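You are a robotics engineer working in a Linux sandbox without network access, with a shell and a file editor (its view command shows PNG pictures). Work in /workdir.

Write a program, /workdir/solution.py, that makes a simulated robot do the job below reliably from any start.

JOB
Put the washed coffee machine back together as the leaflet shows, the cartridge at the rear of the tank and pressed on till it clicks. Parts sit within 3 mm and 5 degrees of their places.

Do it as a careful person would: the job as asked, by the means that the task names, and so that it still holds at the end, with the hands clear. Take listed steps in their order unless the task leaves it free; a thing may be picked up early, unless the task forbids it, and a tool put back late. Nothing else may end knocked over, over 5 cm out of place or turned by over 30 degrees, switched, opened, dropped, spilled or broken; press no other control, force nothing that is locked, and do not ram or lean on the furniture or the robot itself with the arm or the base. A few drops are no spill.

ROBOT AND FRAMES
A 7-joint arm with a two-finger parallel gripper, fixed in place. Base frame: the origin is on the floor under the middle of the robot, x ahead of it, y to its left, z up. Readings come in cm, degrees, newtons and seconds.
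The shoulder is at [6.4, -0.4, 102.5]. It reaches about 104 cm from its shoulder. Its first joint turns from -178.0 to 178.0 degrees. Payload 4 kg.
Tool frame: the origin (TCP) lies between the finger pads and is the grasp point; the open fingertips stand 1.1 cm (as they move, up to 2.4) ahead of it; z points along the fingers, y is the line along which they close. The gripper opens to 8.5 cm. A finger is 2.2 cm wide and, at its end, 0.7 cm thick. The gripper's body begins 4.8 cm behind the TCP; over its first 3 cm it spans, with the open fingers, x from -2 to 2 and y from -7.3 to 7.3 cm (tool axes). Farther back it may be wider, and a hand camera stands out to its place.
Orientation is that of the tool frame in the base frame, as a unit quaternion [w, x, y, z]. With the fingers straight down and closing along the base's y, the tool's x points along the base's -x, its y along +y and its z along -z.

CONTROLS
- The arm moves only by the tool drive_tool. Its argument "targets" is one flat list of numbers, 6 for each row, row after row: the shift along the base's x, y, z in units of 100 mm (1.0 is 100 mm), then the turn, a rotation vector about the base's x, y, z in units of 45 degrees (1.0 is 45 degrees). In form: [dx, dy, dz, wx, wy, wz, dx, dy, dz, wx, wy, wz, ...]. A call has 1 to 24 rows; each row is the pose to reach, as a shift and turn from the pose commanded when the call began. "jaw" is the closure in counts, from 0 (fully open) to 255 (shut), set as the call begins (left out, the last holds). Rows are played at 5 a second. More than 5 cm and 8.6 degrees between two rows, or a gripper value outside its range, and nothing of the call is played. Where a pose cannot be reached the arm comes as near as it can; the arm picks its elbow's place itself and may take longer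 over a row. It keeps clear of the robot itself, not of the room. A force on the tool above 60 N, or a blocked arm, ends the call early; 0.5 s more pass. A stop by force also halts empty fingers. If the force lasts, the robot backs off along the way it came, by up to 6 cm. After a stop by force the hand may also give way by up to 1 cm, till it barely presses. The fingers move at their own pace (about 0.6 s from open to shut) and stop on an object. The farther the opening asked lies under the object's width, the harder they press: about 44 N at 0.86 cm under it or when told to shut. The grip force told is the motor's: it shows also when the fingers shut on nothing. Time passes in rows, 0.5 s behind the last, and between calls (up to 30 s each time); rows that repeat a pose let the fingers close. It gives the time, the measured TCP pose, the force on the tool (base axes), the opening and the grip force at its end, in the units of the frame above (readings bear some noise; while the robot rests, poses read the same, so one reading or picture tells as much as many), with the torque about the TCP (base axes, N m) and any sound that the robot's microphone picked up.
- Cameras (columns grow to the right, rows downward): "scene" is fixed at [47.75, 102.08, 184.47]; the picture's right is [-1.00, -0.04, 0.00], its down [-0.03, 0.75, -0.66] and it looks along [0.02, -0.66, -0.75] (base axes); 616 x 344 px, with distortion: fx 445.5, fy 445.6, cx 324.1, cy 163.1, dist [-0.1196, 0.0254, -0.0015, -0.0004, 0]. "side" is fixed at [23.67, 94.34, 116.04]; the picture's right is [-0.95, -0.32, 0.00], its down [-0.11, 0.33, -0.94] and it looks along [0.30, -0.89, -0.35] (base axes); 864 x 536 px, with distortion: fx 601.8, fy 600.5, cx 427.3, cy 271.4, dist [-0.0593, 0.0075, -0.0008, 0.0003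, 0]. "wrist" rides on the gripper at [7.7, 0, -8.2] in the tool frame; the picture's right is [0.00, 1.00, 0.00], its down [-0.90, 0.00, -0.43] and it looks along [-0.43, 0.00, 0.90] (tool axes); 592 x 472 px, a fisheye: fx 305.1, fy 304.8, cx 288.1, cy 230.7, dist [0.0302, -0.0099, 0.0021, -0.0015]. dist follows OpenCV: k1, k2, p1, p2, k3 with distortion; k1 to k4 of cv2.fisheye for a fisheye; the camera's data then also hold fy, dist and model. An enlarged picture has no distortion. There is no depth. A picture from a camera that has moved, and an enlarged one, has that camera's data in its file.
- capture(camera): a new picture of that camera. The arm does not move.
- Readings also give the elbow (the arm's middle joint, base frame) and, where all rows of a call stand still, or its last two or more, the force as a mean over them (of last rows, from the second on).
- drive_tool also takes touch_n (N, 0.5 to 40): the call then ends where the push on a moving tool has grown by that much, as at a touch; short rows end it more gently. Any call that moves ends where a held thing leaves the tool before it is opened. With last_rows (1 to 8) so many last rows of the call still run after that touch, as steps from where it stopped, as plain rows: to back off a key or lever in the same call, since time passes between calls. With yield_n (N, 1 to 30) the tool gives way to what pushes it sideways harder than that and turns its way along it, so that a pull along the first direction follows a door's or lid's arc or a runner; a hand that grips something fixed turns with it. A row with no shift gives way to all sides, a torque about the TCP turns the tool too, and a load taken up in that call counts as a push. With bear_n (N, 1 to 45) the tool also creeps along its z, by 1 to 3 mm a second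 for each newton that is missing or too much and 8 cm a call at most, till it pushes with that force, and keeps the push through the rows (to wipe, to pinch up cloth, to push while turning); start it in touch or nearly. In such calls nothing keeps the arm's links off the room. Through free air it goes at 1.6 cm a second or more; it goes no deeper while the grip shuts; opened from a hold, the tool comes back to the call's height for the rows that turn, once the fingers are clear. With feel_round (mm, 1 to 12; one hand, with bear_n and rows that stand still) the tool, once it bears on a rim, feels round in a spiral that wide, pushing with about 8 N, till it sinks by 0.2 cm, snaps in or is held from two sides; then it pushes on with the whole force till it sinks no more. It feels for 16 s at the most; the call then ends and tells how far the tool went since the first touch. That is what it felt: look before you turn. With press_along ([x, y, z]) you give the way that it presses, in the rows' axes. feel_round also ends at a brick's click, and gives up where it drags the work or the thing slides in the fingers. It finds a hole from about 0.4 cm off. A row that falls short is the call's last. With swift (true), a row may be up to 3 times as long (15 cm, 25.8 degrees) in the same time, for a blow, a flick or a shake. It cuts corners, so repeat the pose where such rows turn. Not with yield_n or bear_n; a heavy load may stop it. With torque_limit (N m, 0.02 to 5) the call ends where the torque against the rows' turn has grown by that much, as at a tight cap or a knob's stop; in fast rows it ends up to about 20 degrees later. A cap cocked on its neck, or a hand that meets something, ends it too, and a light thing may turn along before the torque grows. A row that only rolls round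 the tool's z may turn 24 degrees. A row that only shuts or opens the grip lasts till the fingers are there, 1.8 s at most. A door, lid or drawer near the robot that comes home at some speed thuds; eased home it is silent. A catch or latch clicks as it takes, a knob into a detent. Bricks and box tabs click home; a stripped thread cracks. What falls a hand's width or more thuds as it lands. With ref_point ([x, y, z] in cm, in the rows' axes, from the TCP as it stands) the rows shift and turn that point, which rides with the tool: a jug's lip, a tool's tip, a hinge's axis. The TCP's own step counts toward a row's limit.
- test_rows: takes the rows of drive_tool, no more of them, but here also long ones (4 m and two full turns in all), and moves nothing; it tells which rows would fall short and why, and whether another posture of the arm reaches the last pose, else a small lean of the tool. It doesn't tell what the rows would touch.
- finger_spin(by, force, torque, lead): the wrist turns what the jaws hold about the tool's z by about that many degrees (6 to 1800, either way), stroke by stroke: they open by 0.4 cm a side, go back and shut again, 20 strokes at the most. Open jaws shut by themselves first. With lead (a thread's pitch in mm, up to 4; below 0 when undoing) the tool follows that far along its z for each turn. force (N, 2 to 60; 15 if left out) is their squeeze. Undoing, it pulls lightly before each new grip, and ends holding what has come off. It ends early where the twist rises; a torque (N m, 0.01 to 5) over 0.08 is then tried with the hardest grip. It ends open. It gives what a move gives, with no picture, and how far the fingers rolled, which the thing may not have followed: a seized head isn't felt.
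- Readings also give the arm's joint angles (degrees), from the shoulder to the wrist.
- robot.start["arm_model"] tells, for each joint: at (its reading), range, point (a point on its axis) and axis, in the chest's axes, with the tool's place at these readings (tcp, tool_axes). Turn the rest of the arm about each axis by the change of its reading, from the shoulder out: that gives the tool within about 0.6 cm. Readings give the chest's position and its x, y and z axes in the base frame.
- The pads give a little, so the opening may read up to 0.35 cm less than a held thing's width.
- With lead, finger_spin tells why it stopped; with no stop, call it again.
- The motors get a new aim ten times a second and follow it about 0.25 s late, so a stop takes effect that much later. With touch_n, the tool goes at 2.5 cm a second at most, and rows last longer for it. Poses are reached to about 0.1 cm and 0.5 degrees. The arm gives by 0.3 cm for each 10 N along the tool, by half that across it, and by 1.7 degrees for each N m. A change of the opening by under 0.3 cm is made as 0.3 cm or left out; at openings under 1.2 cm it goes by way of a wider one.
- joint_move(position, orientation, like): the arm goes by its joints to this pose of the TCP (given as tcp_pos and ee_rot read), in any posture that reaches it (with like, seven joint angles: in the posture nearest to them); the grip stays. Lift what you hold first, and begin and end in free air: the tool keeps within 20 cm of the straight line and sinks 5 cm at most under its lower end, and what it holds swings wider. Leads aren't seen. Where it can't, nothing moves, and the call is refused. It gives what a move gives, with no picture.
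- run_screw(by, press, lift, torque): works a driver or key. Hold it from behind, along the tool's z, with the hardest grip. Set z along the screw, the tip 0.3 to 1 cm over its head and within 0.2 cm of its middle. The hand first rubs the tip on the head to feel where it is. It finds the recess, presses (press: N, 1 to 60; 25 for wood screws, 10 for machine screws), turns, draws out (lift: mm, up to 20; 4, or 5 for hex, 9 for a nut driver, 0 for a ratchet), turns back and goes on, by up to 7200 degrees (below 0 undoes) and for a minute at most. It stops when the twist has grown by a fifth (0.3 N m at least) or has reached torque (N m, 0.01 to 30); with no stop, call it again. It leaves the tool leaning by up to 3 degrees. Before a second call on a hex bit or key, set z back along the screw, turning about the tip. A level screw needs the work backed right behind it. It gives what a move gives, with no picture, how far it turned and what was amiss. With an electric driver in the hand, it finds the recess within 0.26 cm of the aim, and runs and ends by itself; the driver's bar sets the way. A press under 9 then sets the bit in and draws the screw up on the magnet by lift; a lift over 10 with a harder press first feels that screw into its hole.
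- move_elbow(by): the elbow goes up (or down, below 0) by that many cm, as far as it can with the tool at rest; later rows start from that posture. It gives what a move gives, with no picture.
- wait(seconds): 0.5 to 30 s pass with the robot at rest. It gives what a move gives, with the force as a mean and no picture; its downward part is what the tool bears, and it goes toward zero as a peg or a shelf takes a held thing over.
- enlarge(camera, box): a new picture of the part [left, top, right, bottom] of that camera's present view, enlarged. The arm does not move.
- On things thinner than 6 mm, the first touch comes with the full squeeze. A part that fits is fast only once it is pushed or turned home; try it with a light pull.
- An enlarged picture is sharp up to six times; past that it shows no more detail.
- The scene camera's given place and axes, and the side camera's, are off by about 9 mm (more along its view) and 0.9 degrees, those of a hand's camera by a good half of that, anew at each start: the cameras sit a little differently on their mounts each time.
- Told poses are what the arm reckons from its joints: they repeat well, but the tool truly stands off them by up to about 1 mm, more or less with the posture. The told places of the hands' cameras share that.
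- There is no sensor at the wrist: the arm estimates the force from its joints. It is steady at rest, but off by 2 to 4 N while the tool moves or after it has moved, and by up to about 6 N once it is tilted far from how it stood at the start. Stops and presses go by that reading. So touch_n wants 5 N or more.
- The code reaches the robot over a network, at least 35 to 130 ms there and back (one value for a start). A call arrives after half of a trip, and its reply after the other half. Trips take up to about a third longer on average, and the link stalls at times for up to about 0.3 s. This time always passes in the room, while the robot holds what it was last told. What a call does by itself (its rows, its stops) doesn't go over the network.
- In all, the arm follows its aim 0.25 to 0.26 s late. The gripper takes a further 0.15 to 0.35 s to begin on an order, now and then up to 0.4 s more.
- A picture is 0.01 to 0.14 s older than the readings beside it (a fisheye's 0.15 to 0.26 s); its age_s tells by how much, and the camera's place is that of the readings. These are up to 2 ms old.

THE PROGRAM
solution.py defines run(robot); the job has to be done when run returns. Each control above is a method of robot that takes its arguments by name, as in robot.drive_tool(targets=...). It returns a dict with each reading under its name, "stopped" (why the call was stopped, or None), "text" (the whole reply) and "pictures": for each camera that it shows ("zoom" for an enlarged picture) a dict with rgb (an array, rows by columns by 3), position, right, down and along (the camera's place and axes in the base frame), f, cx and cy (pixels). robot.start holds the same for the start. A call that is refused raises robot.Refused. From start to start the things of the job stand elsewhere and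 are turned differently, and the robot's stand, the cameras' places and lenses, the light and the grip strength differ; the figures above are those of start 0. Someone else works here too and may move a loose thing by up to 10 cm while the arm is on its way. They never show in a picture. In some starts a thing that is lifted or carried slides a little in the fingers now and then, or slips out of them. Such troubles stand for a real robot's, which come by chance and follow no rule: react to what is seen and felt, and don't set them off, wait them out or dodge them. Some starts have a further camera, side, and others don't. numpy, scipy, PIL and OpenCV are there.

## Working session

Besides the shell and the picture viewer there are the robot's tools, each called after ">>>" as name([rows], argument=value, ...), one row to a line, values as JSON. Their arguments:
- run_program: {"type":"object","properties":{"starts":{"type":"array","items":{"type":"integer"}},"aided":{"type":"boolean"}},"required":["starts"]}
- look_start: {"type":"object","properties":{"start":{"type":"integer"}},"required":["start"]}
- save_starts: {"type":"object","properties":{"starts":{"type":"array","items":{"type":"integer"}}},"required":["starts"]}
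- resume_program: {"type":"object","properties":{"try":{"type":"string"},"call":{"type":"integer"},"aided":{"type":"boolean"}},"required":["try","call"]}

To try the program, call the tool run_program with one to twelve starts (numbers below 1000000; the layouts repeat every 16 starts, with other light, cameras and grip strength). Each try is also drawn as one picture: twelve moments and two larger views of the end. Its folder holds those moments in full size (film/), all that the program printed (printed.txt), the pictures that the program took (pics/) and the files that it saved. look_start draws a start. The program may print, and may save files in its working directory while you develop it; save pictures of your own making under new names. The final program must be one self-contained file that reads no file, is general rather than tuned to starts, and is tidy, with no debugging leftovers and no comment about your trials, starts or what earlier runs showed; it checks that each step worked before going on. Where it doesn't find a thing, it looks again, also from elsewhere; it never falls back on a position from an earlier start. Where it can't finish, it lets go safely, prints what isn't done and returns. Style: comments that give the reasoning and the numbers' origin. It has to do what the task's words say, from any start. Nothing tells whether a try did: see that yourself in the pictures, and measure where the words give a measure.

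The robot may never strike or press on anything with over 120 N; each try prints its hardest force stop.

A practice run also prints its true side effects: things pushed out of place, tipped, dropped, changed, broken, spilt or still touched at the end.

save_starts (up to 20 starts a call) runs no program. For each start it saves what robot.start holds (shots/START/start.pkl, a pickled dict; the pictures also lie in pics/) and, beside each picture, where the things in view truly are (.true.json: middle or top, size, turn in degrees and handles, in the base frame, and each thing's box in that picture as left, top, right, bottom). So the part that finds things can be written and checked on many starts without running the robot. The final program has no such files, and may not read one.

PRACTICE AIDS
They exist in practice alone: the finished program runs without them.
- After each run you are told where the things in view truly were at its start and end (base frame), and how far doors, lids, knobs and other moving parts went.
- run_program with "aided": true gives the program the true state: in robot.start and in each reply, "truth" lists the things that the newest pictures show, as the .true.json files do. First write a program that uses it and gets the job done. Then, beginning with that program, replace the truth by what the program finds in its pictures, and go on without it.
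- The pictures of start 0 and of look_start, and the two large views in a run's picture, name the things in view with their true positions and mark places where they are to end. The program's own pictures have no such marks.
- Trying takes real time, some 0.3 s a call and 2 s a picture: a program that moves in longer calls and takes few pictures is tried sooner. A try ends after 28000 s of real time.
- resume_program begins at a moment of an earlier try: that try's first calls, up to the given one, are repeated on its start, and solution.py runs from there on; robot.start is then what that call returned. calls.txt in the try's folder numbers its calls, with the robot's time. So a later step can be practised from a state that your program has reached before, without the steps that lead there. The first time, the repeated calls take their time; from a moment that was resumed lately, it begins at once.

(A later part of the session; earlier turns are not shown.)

```bash
cd /workdir && wc -l src/*.py dev/*.py && cat build.py
```

```text
   243 src/a_geometry.py
   224 src/b_parts.py
   389 src/c_vision.py
   169 src/d_arm.py
   141 src/e_scene.py
   199 src/f_plan.py
   308 src/g_look.py
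   218 src/h_job.py
    31 dev/data.py
    56 dev/dims.py
    13 dev/fit3.py
    79 dev/fitdims.py
    13 dev/grip_rect.py
    11 dev/leaf.py
     8 dev/ov.py
    24 dev/overlay0.py
    13 dev/room.py
    32 dev/t_col.py
    23 dev/t_dbg.py
    20 dev/t_find.py
    19 dev/t_fit.py
    16 dev/t_leaf.py
    31 dev/t_leaf2.py
    14 dev/t_map.py
    28 dev/t_plan.py
    15 dev/t_search.py
    17 dev/t_table.py
    14 dev/truthpose.py
    11 dev/util.py
    48 dev/x_survey.py
  2427 total
"""python3 build.py [extra files]: joins src/[a-f]_*.py (and dev extras) into solution.py"""
import sys,glob,re
files=sorted(glob.glob('/workdir/src/[a-z]_*.py'))+sys.argv[1:]
out=[]
for f in files:
    s=open(f).read()
    s=re.sub(r'^from [a-z]_\w+ import \*\n+','',s,flags=re.M)
    out.append(s.strip('\n')+'\n')
open('/workdir/solution.py','w').write('\n\n'.join(out))
compile(open('/workdir/solution.py').read(),'solution.py','exec')
print(sum(o.count('\n') for o in out),'lines')
```

```bash
cd /workdir && cat src/a_geometry.py src/b_parts.py
```

```text
import functools
import itertools

import numpy as np
import cv2
from scipy.ndimage import gaussian_filter1d
from scipy.spatial import ConvexHull
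from scipy.spatial.transform import Rotation, Slerp

# ----------------------------------------------------------------------------------------
# Poses: 4 x 4 matrices, lengths in cm, angles in degrees.
# ----------------------------------------------------------------------------------------
X, Y, Z = np.eye(3)


def unit(v):
    v = np.asarray(v, float)
    return v / np.maximum(np.linalg.norm(v, axis=-1, keepdims=True), 1e-12)


def wrap(angle):
    return (angle + 180.0) % 360.0 - 180.0


def shift(*v):
    T = np.eye(4)
    T[:3, 3] = v[0] if len(v) == 1 else v
    return T


def turn(axis, angle):
    """Rotation about a unit axis through the origin (Rodrigues' formula)."""
    x, y, z = axis
    K = np.array([[0, -z, y], [z, 0, -x], [-y, x, 0]], float)
    a = np.radians(angle)
    T = np.eye(4)
    T[:3, :3] += np.sin(a) * K + (1 - np.cos(a)) * K @ K
    return T


def twist(v):
    """The pose given by a shift (first three numbers) and a rotation vector (last three)."""
    angle = np.linalg.norm(v[3:])
    T = turn(np.asarray(v[3:]) / angle, angle) if angle > 1e-12 else np.eye(4)
    T[:3, 3] = v[:3]
    return T


def rotvec(T):
    return Rotation.from_matrix(T[:3, :3]).as_rotvec(degrees=True)


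def frame(origin, x, y, z):
    T = shift(origin)
    T[:3, :3] = Rotation.from_matrix(np.column_stack([x, y, z])).as_matrix()
    return T


def inv(T):
    out = np.eye(4)
    out[:3, :3] = T[:3, :3].T
    out[:3, 3] = -T[:3, :3].T @ T[:3, 3]
    return out


def apply(T, points):
    return np.asarray(points, float) @ T[:3, :3].T + T[:3, 3]


def heading(v):
    return np.degrees(np.arctan2(v[1], v[0]))


def angle_between(a, b):
    return np.degrees(np.arccos(np.clip(np.sum(unit(a) * unit(b), -1), -1, 1)))


# ----------------------------------------------------------------------------------------
# Solids. Each has a mesh (to predict its edges in a picture) and a distance function (to
# keep the hand off it).
# ----------------------------------------------------------------------------------------
class Box:
    """A box between the given x, y and z bounds, with edges rounded by `radius`."""

    def __init__(self, x, y, z, colour=None, radius=0.0, place=np.eye(4)):
        bounds = np.array([(-b, b) if np.isscalar(b) else b for b in (x, y, z)], float)
        self.place = place @ shift(bounds.mean(1))
        self.half = np.abs(bounds[:, 1] - bounds[:, 0]) / 2
        self.colour, self.radius = colour, radius

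    def mesh(self):
        signs = np.array([(i, j, k) for i in (-1, 1) for j in (-1, 1) for k in (-1, 1)])
        # Three steps to a quarter circle follow a rounded edge within 3 % of its radius.
        c, s = np.cos(np.pi / 6), 0.5
        ball = np.array([(1, 0, 0), (0, 1, 0), (0, 0, 1), (c, s, 0), (s, c, 0), (c, 0, s), (s, 0, c),
                         (0, c, s), (0, s, c), unit([1, 1, 1])] if self.radius else [(0, 0, 0)], float)
        corners = self.half - self.radius + self.radius * ball
        points = (signs[:, None] * corners).reshape(-1, 3)
        faces = ConvexHull(points).simplices
        a, b, c = points[faces.T]
        inward = np.sum(np.cross(b - a, c - a) * a, 1) < 0
        faces[inward] = faces[inward, ::-1]
        return apply(self.place, points), faces

    def distance(self, points):
        q = np.abs(apply(inv(self.place), points)) - self.half + self.radius
        return np.linalg.norm(np.maximum(q, 0), axis=-1) + np.minimum(q.max(-1), 0) - self.radius


class Lathe:
    """A turned shape: a closed outline of (radius, height) pairs, counter-clockwise."""

    def __init__(self, outline, colour=None, place=np.eye(4)):
        self.outline, self.colour, self.place = np.array(outline, float), colour, place

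    def mesh(self, n=32):
        a = np.arange(n) * 2 * np.pi / n
        r, z = self.outline.T[:, :, None]
        points = np.stack([r * np.cos(a), r * np.sin(a), z + 0 * a], -1).reshape(-1, 3)
        index = np.arange(len(points)).reshape(-1, n)
        index = np.where(r == 0, index[:, :1], index)
        p, q = index, np.roll(index, -1, 1)
        s, t = np.roll(p, -1, 0), np.roll(q, -1, 0)
        faces = np.concatenate([np.stack([p, q, t], -1), np.stack([p, t, s], -1)]).reshape(-1, 3)
        return apply(self.place, points), faces[np.all(faces != np.roll(faces, 1, 1), 1)]

    def distance(self, points):
        local = apply(inv(self.place), points)
        r, z = np.hypot(local[..., 0], local[..., 1]), local[..., 2]
        nearest, inside = np.full(r.shape, np.inf), np.zeros(r.shape, bool)
        for (r0, z0), (r1, z1) in zip(self.outline, np.roll(self.outline, -1, 0)):
            if r0 == r1 == 0:
                continue
            dr, dz = r1 - r0, z1 - z0
            u = np.clip(((r - r0) * dr + (z - z0) * dz) / (dr * dr + dz * dz), 0, 1)
            nearest = np.minimum(nearest, np.hypot(r - r0 - u * dr, z - z0 - u * dz))
            if dz:
                inside ^= ((z0 > z) != (z1 > z)) & (r < r0 + (z - z0) * dr / dz)
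        return np.where(inside, -nearest, nearest)


def rod(radius, z0, z1, colour=None, bevel=0.0, place=np.eye(4)):
    side = [(radius - bevel, z0), (radius, z0 + bevel), (radius, z1 - bevel), (radius - bevel, z1)]
    return Lathe([(0, z0)] + (side if bevel else side[1:3]) + [(0, z1)], colour, place)


def ring(inner, outer, z0, z1, colour=None, place=np.eye(4)):
    return Lathe([(inner, z0), (outer, z0), (outer, z1), (inner, z1)], colour, place)


def along(a, b):
    """A frame at a whose z points to b, for two points with the same y."""
    d = np.subtract(b, a)
    return shift(a) @ turn(Y, np.degrees(np.arctan2(d[0], d[2])))


def walls(x, y, z, thickness, colour=None, radius=0.0, place=np.eye(4)):
    """Four walls round a rectangle of the inner half widths x and y."""
    return ([Box(x + thickness, (s * y, s * (y + thickness)), z, colour, radius, place) for s in (-1, 1)]
            + [Box((s * x, s * (x + thickness)), y + radius, z, colour, radius, place) for s in (-1, 1)])


class Model:
    """A thing made of solids. `hull`, if given, stands for it in the distance function."""

    def __init__(self, solids, hull=None):
        self.hull = hull or solids
        points, faces, colours, count = [], [], [], 0
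        for solid in solids:
            p, f = solid.mesh()
            points.append(p)
            faces.append(f + count)
            colours += [solid.colour] * len(f)
            count += len(p)
        self.points, self.faces = np.concatenate(points), np.concatenate(faces)
        self.colours = np.array(colours)
        a, b, c = self.points[self.faces.T]
        self.normals = unit(np.cross(b - a, c - a))
        self.areas = np.linalg.norm(np.cross(b - a, c - a), axis=1) / 2
        outer = self.points if hull is None else np.concatenate([solid.mesh()[0] for solid in hull])
        low, high = outer.min(0), outer.max(0)
        self.middle, self.half = (low + high) / 2, (high - low) / 2
        self.reach = np.linalg.norm(self.points - self.middle, axis=1).max()
        # Every edge of a closed mesh occurs twice, so sorting pairs up its two faces.
        pairs = np.sort(np.stack([self.faces, np.roll(self.faces, -1, 1)], -1).reshape(-1, 2), 1)
        order = np.lexsort(pairs.T)
        edges, sides = pairs[order[::2]], (order // 3).reshape(-1, 2)
        bend = np.sum(self.normals[sides[:, 0]] * self.normals[sides[:, 1]], 1)
        self.edges, self.sides = edges[bend < 0.9999], sides[bend < 0.9999]
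        self.sharp = bend[bend < 0.9999] < np.cos(np.radians(40))

    def distance(self, points):
        return np.min([solid.distance(points) for solid in self.hull], 0)

    def surface(self, count):
        """Points spread evenly over the surface, and the faces they lie on."""
        face = np.searchsorted(np.cumsum(self.areas), (np.arange(count) + 0.5) / count * self.areas.sum())
        # Multiples of two irrational numbers fill a triangle more evenly than random ones.
        u = np.arange(count)[:, None] * [0.7548777, 0.5698403] % 1
        u = np.where(u.sum(1, keepdims=True) > 1, 1 - u, u)
        a, b, c = self.points[self.faces[face].T]
        return a + u[:, :1] * (b - a) + u[:, 1:] * (c - a), face

    def facing(self, eye):
        return np.sum(self.normals * (eye - self.points[self.faces[:, 0]]), 1) > 0

    def hides(self, eye, points, slack=0.03):
        """Which points lie behind this thing by more than the slack, seen from the eye."""
        rays = points - eye
        length = np.linalg.norm(rays, axis=1)
        u = np.clip(rays @ (self.middle - eye) / length ** 2, 0, 1)
        near = np.linalg.norm(eye + u[:, None] * rays - self.middle, axis=1) < self.reach
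        out = np.zeros(len(points), bool)
        if near.any():
            # Written in a triangle's three corner rays, a ray that passes through it has three
            # positive weights, and their sum is its length in units of the way to the triangle.
            corners = self.points[self.faces[self.facing(eye)]] - eye
            corners = corners[np.abs(np.linalg.det(corners)) > 1e-9]
            inverse = np.linalg.inv(corners).transpose(2, 1, 0).astype(np.float32)
            w = [rays[near].astype(np.float32) @ m for m in inverse]
            out[near] = np.any((w[0] > 0) & (w[1] > 0) & (w[2] > 0)
                               & (w[0] + w[1] + w[2] > 1 + slack / length[near, None]), 1)
        return out

    def contour(self, eye, spacing):
        """Points on the outlines and sharp edges seen from the eye. With each come the edge's
        direction, the way across it that leads off its visible face, and that face."""
        front = self.facing(eye)[self.sides]
        drawn = np.flatnonzero((front[:, 0] != front[:, 1]) | (self.sharp & front.all(1)))
        a, b = self.points[self.edges[drawn].T]
        # Edges are measured as the eye sees them, so those seen end-on get few points.
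        length = np.linalg.norm(np.cross(b - a, unit((a + b) / 2 - eye)), axis=1)
        ends = np.cumsum(length)
        s = np.arange(spacing / 2, ends[-1], spacing)
        k = np.searchsorted(ends, s)
        u = 1 - (ends[k] - s) / length[k]
        points, tangent, edge = a[k] + u[:, None] * (b - a)[k], unit(b - a)[k], drawn[k]
        face = self.sides[edge, np.where(front[edge, 0], 0, 1)]
        out = unit(np.cross(tangent, points - eye))
        out *= np.sign(np.sum(out * (points - self.points[self.faces[face]].mean(1)), 1))[:, None]
        seen = ~self.hides(eye, points + 0.01 * out)
        return dict(points=points[seen], tangent=tangent[seen], out=out[seen], face=face[seen],
                    outline=~front[edge[seen]].all(1), edge=edge[seen], u=u[seen])
from a_geometry import *


# ----------------------------------------------------------------------------------------
# The parts. All sizes were measured by laying these shapes over close-up pictures, to about
# half a millimetre. A part's z runs up from its underside as it sits in the machine. The
# machine's x runs from its tower to its hot plate; its front, with the switch, faces -y.
# ----------------------------------------------------------------------------------------
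class Site:
    """A place to grip: the point between the pads, the line along which they close and the
    width there. `cost` is what it is worse by than the part's best site."""

    def __init__(self, point, across, width, cost=0.0):
        self.point, self.across, self.width, self.cost = np.array(point, float), unit(across), width, cost


class Part:
    """A model with what is needed to find, hold and fit it.

    downs:   roughly the directions (own axes) on which it can rest, the usual one first
    steady:  on how many of those it may be set down
    turns:   in how many turns about its z it is the same; 0 for a round part
    seat:    its place in the machine's frame
    carrier: the thing that it has to fit closely there
    depth:   how far it has to come straight down onto its seat
    fall:    how much of that it may slide by itself, if the hand has no room to go along
    mark:    for a part whose ends look much alike, the colour that tells them apart
    """

    def __init__(self, solids, hull=None, downs=(-Z,), steady=1, turns=1, seat=(0, 0, 0), carrier='machine',
                 depth=0.0, fall=0.0, mark=None, sites=()):
        self.model, self.turns, self.mark, self.sites = Model(solids, hull), turns, mark, sites
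        self.seat, self.carrier, self.depth, self.fall, self.steady = shift(seat), carrier, depth, fall, steady
        self.rests = [self.rest(unit(down)) for down in downs]

    def rest(self, down):
        """Its pose on the face of its convex hull that is nearest to `down`, centred on the origin."""
        normals = ConvexHull(self.model.points).equations[:, :3]
        down = normals[np.argmax(normals @ down)]
        axis = np.cross(down, -Z)
        pose = turn(unit(axis) if np.linalg.norm(axis) > 1e-6 else X, angle_between(down, -Z))
        points = apply(pose, self.model.points)
        middle = (points.min(0) + points.max(0)) / 2
        return shift(-middle[0], -middle[1], -points[:, 2].min()) @ pose

    def likenesses(self):
        """The turns about its z that leave it the same; every 15 degrees for a round part."""
        return np.array([turn(Z, a) for a in np.linspace(0, 360, self.turns or 24, endpoint=False)])


def radial(angle):
    return turn(Z, angle)[:3, 0]


TOWER, POST, PLATE = shift(-8.5, 0, 0), shift(-3, 0, 0), shift(5, 0, 0)
SCOOP_SOCKET = shift(-2.2, -5.2, 0)
BOWL = shift(0, 0, 7.7) @ turn(X, 90)
JUG_HANDLE = [(4.2, 0, 7.3), (6.6, 0, 7.31), (7.6, 0, 6.6), (7.69, 0, 5.5), (7.41, 0, 2.0)]
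# The holes of the drying block. The tube's, once it is free, takes the scoop's handle with room to spare.
BLOCK_HOLES = {'pipe': shift(-7, 0, 0.4), 'tube': shift(0, 0, 0.4), 'scoop': shift(0, 0, 0.4)}
BLOCK_DEPTH = 2.8
# The leaflet is an A3 sheet that leans back, printed with five by three frames.
SHEET = shift(0, -7.5, 0.45) @ turn(X, 60)

PARTS = {
    'machine': Part([
        Box(12.5, 7, (0.25, 2.65), 'dark', 0.45),
        Box(3.6, 6.2, (2.25, 11), 'steel', 0.4, TOWER),
        *walls(3.0, 5.6, (11, 11.88), 0.5, 'dark', 0.15, TOWER),
        Box((-4.9, -1.4), 2.4, (2.25, 14), 'dark', 0.2),
        Box(0.7, 1.5, (13.6, 17), 'steel', 0.2, POST),
        ring(4.75, 5.3, 2.65, 3.1, 'dark', PLATE),
        Lathe([(0.46, 2.65), (0.9, 2.65), (0.9, 5.55), (0.55, 5.55), (0.46, 5.46)], 'dark', SCOOP_SOCKET),
        Box((-10, -7.8), (-7.4, -6.9), (0.7, 1.7), 'red', 0.1)]),
    'block': Part([
        Box(9.5, 3, (0, 0.42), 'white'), Box(9.5, 2, (0.3, 3.2), 'white')], turns=2),
    'leaflet': Part(
        [Box((x - 4, x + 4), (y + 0.05, y + 8.67), (-0.1, 0), 'paper', 0, SHEET)
         for x in np.arange(-2, 3) * 8.1 for y in 0.75 + np.arange(3) * 8.72]
        + [Box(21, (0, 29.7), (-0.4, -0.05), 'paper', 0, SHEET)],
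        hull=[Box(21, (-0.5, 29.7), (-1, 0.5), place=SHEET), Box(21, (0, 11), (0, 13))], downs=()),

    'tank': Part(
        [*walls(2.65, 5.25, (0, 10), 0.25, 'teal'), Box(2.7, 5.3, (0, 0.35), 'teal'),
         Lathe([(0.65, 0.35), (1.05, 0.35), (1.05, 2.5), (0.8, 2.5), (0.65, 2.35)], 'dark'),
         rod(0.6, 0.35, 1.2, 'white', 0.12, shift(0, 3.2, 0))],
        downs=(-Z, X, -X, Y, -Y, Z), seat=(-8.5, 0, 11), depth=0.9, mark='white',
        sites=[Site((0, 0, 9.2), X, 5.8)]
        + [Site((0, y, z), X, 5.8, 1.0) for y in (-3.5, 3.5) for z in (9.2, 5, 1.5)]
        + [Site((0, y, 9.2), Y, 0.25, 2.5) for y in (-5.375, 5.375)]
        + [Site((x, 0, 9.2), X, 0.25, 2.5) for x in (-2.775, 2.775)]),
    'cartridge': Part(
        [rod(1.3, 0, 5.17, 'white', 0.19), rod(0.65, 5.0, 8.7, 'blue', 0.1)],
        downs=(X, -Z), steady=2, turns=0, seat=(-8.5, 3.2, 11.35), carrier='tank', depth=9.7,
        sites=[Site((0, 0, 8.1), Y, 1.3), Site((0, 0, 6.8), Y, 1.3, 0.5),
               Site((0, 0, 4.2), Y, 2.6), Site((0, 0, 2.8), Y, 2.6)]),
    'pipe': Part(
        [rod(0.6, 0, 11.7, 'steel', 0.15)],
        downs=(X,), turns=0, seat=(-8.5, 0, 11.35), carrier='tank', depth=9.7,
        sites=[Site((0, 0, 11), Y, 1.2), Site((0, 0, 8.5), Y, 1.2, 0.5), Site((0, 0, 6), Y, 1.2, 0.5)]),
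    'tank lid': Part(
        [Box(2.9, 5.5, (0.55, 0.83), 'dark'), Box(2.52, 5.13, (0, 0.55), 'dark'),
         ring(0.73, 1.0, 0.55, 0.831, 'dark')]
        + [Box(0.58, (s * 2.23, s * 4.58), (0.6, 2.44), 'dark', 0.16) for s in (-1, 1)],
        downs=(-Z, Z, (0.57, 0, 0.82)), turns=2, seat=(-8.5, 0, 20.45), carrier='tank', depth=2.7,
        sites=[Site((0, 3.4, 2.0), X, 1.16), Site((0, 3.4, 2.0), Y, 2.35, 1.0),
               Site((0, 3.5, 0.69), X, 5.8, 3.0)]),
    'jug': Part(
        [Lathe([(0, 0), (4.6, 0), (4.6, 5.16), (3.7, 7.15), (0, 7.15)], 'glass'),
         ring(3.63, 3.73, 7.19, 7.96, 'dark'), Box((3.7, 4.28), 0.58, (6.84, 7.87), 'dark')]
        + [rod(0.58, 0, np.linalg.norm(np.subtract(b, a)), 'dark', 0, along(a, b))
           for a, b in zip(JUG_HANDLE, JUG_HANDLE[1:])],
        downs=(-Z, Z, (0.52, 0.85, 0), (0.52, -0.85, 0)), seat=(5, 0, 2.65), depth=1.0,
        sites=[Site((0, 0, 7.65), radial(a), 7.46, abs(a - 90) / 100) for a in range(30, 151, 15)]
        + [Site((6.9, 0, 6.9), Y, 1.16, 3.0), Site((7.6, 0, 4), Y, 1.16, 3.0)]),
    'jug lid': Part(
        [Lathe([(0.56, 0), (3.09, 0), (3.09, 0.75), (3.8, 0.75), (3.8, 1.1), (1.6, 1.1), (1.6, 2.2),
                (0.72, 2.2), (0.56, 2.04)], 'dark')],
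        downs=(-Z, Z, (0.45, 0, 0.89)), turns=0, seat=(5, 0, 9.9), depth=0.8,
        sites=[Site((0, 0, 1.9), Y, 3.2), Site((0, 0, 0.92), Y, 7.6, 3.0), Site((3.0, 0, 0.55), Z, 1.1, 3.0)]),
    'tube': Part(
        [rod(0.49, 0, 7.56, 'red', 0.1),
         Lathe([(0.39, 7.56), (1.1, 7.56), (1.1, 8.5), (0.7, 8.5), (0.39, 8.23)], 'red')],
        downs=((1, 0, -0.08), Z), turns=0, seat=(5, 0, 4.55), carrier='jug lid', depth=7.6, fall=1.0,
        sites=[Site((0, 0, 8.3), Y, 2.2), Site((0, 0, 5.2), Y, 0.98, 0.5)]),
    'bracket': Part(
        [*walls(0.74, 1.55, (0, 2.78), 0.37, 'dark'), Box((1.1, 4.5), 1.57, (0, 0.79), 'dark'),
         Lathe([(3.11, 0), (4.3, 0), (4.3, 0.79), (3.23, 0.79), (3.11, 0.67)], 'dark', shift(8, 0, 0))],
        downs=(-Z, (0.18, 0, 1), (-0.3, 1, 0), (-0.3, -1, 0)), seat=(-3, 0, 14), depth=3.0,
        sites=[Site((0, 0, 2.1), Y, 3.84), Site((0, 0, 2.1), X, 2.22, 0.5), Site((2.6, 0, 0.55), Y, 3.14, 1.5)]
        + [Site((8, 0, 0.55) + 3.7 * radial(a), radial(a), 1.3, 3.0) for a in range(-135, 136, 45)]
        + [Site((8, 0, 0.4) + 3.7 * radial(a), Z, 0.79, 3.0) for a in (-90, 0, 90)]),
    'basket': Part(
        [Lathe([(0, 0), (2.79, 0), (3.02, 1.42), (3.73, 1.42), (4.51, 6), (4.21, 6), (3.46, 1.7),
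                (2.7, 1.7), (2.7, 0.41), (0, 0.41)], 'brown')],
        downs=(-Z, Z, (1, 0, -0.17)), turns=0, seat=(5, 0, 13.4), carrier='bracket', depth=1.5,
        # Flat pads on the curved wall stand 0.15 cm wider than it is thick.
        sites=[Site((4.2, 0, 5.5), (0.986, 0, -0.168), 0.45), Site((0, 0, 0.8), Y, 5.85, 2.0)]),
    'mesh': Part(
        [Lathe([(0, 0), (2.2, 0), (3.54, 4.31), (3.7, 4.31), (3.7, 4.61), (3.45, 4.61), (2.1, 0.22),
                (0, 0.22)], 'gold'),
         rod(0.29, 0.2, 3.1, 'dark'), rod(0.7, 3.02, 4.72, 'dark', 0.1)],
        downs=(-Z, Z, (1, 0, -0.35)), turns=0, seat=(5, 0, 13.8), carrier='basket', depth=5.7,
        sites=[Site((0, 0, 4.3), Y, 1.4), Site((0, 0, 4.46), Y, 7.4, 2.0),
               Site((3.35, 0, 4.2), (0.955, 0, -0.297), 0.5, 3.0)]),
    'basket lid': Part(
        [Lathe([(0.7, 0), (3.9, 0), (3.9, 0.59), (4.6, 0.59), (4.6, 0.8), (1.18, 0.88), (1.18, 3.7),
                (0.83, 3.7), (0.7, 3.57)], 'dark')],
        downs=(-Z, (0.64, 0, 0.77), Z), turns=0, seat=(5, 0, 18.8), depth=0.7,
        sites=[Site((0, 0, 3.1), Y, 2.36), Site((3.6, 0, 0.4), Z, 0.8, 3.0)]),
    # The scoop stands on the tip of its handle with the bowl open to the front.
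    'scoop': Part(
        [rod(0.4, 0, 6.56, 'white', 0.1), Lathe([(0, -0.9), (1.1, -0.9), (1.6, 0.9), (0, 0.9)], 'white', BOWL)],
        downs=(-Y, Y, (1, 0.28, -0.16), (-1, 0.28, -0.16)), steady=2, seat=(-2.2, -5.2, 2.65), depth=3.0, fall=2.0,
        sites=[Site((0, 0, 8.75), Y, 1.8)]
        + [Site((0, 0, z), across, 0.8, 0.5 + (z < 3)) for z in (1.0, 2.0, 3.0, 3.8, 4.6) for across in (X, Y)]),
    'outlet arm': Part(
        [Box((-1.03, 14.56), 1.0, (1.18, 2.4), 'steel', 0.25), ring(0.65, 1.07, 0, 1.18, 'dark'),
         Lathe([(0, 0), (0.52, 0), (0.52, 0.57), (1.06, 0.57), (1.06, 1.18), (0, 1.18)], 'red', shift(13.5, 0, 0))],
        downs=(-Z, Z, Y, -Y), seat=(-8.5, 0, 21.9), carrier='pipe', depth=1.3, mark='red',
        sites=[Site((x, 0, 2.0), Y, 2.0, abs(x - 6.75) / 6) for x in (2.5, 6.75, 11)]
        + [Site((6.75, 0, 1.79), Z, 1.22, 1.0)]),
}
PARTS['leaflet'].rests = [np.eye(4)]

# The leaflet's steps. Its last picture shows both the scoop and the outlet arm.
ORDER = ['tank', 'cartridge', 'pipe', 'tank lid', 'jug', 'jug lid', 'tube', 'bracket', 'basket', 'mesh',
         'basket lid', 'scoop', 'outlet arm']

# The table's top is 120 x 70 cm. Its frame lies in the middle of the top, y away from the robot.
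TABLE_HALF = np.array([60.0, 35.0])
TABLE_HEIGHT = 74.0
TABLE_TOP = Model([Box(*TABLE_HALF, (-0.01, 0))])


# ----------------------------------------------------------------------------------------
# The hand, in the tool's frame: the gripper's linkage, its body, the camera and the wrist.
# ----------------------------------------------------------------------------------------
FULL_OPENING = 8.5


def fingertip(opening):
    """How far the fingertips stand ahead of the TCP: they swing on links of 5.75 cm."""
    return np.sqrt(5.75 ** 2 - (opening / 2 - 0.57) ** 2) - 3.3


def hand_solids(opening):
    half, tip, share = opening / 2, fingertip(opening), opening / FULL_OPENING
    knuckle, heel = (half + 0.75, tip - 4.45), (half + 2.55, tip - 5.1)
    elbow = (5.55 + 0.9 * share, -6.4 - 2.4 * share)

    def link(a, b, length, width, thickness):
        place = shift(0, *np.add(a, b) / 2) @ turn(X, np.degrees(np.arctan2(a[0] - b[0], b[1] - a[1])))
        return Box(width, thickness, length / 2 + thickness, place=place)

    finger = [Box(1.1, (half, half + 0.7), (tip - 3.75, tip)),
              Box(1.1, (half + 0.4, half + 1.3), (tip - 4.2, tip - 0.65)),
              link(knuckle, heel, 1.9, 1.5, 0.65), link((1.32, -7.75), knuckle, 5.75, 1.95, 0.65),
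              link(heel, elbow, 4.6, 1.5, 0.8), link(elbow, (3.06, -8.35), 3.2, 1.5, 0.9)]
    other = [Box(*box.half, place=turn(Z, 180) @ box.place) for box in finger]
    return finger + other + [Box(2.0, 2.2, (-8.9, -4.9)), Box((-5.3, -3), 1.6, (-12, -8)),
                             Box((3, 9.8), 1.3, (-11.6, -8.2)), Box((3, 7.7), 4.6, (-16.2, -13.6))]


@functools.lru_cache(maxsize=None)
def finger_model(opening):
    """The fingers, which hide things from the wrist camera."""
    return Model(hand_solids(opening)[:12])


@functools.lru_cache(maxsize=None)
def hand_balls(opening):
    """Balls (x, y, z, radius) that fill the hand and the wrist, for quick tests against things."""
    half, tip = opening / 2, fingertip(opening)
    # Balls leave corners out, so those of the fingertips are added as points.
    balls = [(x, s * y, tip, 0) for x in (-1.1, 1.1) for y in (half + 0.1, half + 0.7) for s in (-1, 1)]
    for box in hand_solids(opening):
        radius = box.half.min()
        spans = [np.linspace(-h, h, 1 + int(np.ceil(h / radius - 1e-6))) for h in box.half - radius]
        centres = apply(box.place, np.stack(np.meshgrid(*spans), -1).reshape(-1, 3))
        # The larger bodies are known less exactly than the fingers and get some room to spare.
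        balls += [(*centre, radius + 0.3 * (radius > 1)) for centre in centres]
    balls += [(0, 0, -11.2, 4.3)] + [(0, 0, z, 4.8) for z in np.arange(-14.5, -33, -4)]
    return np.array(balls)
```

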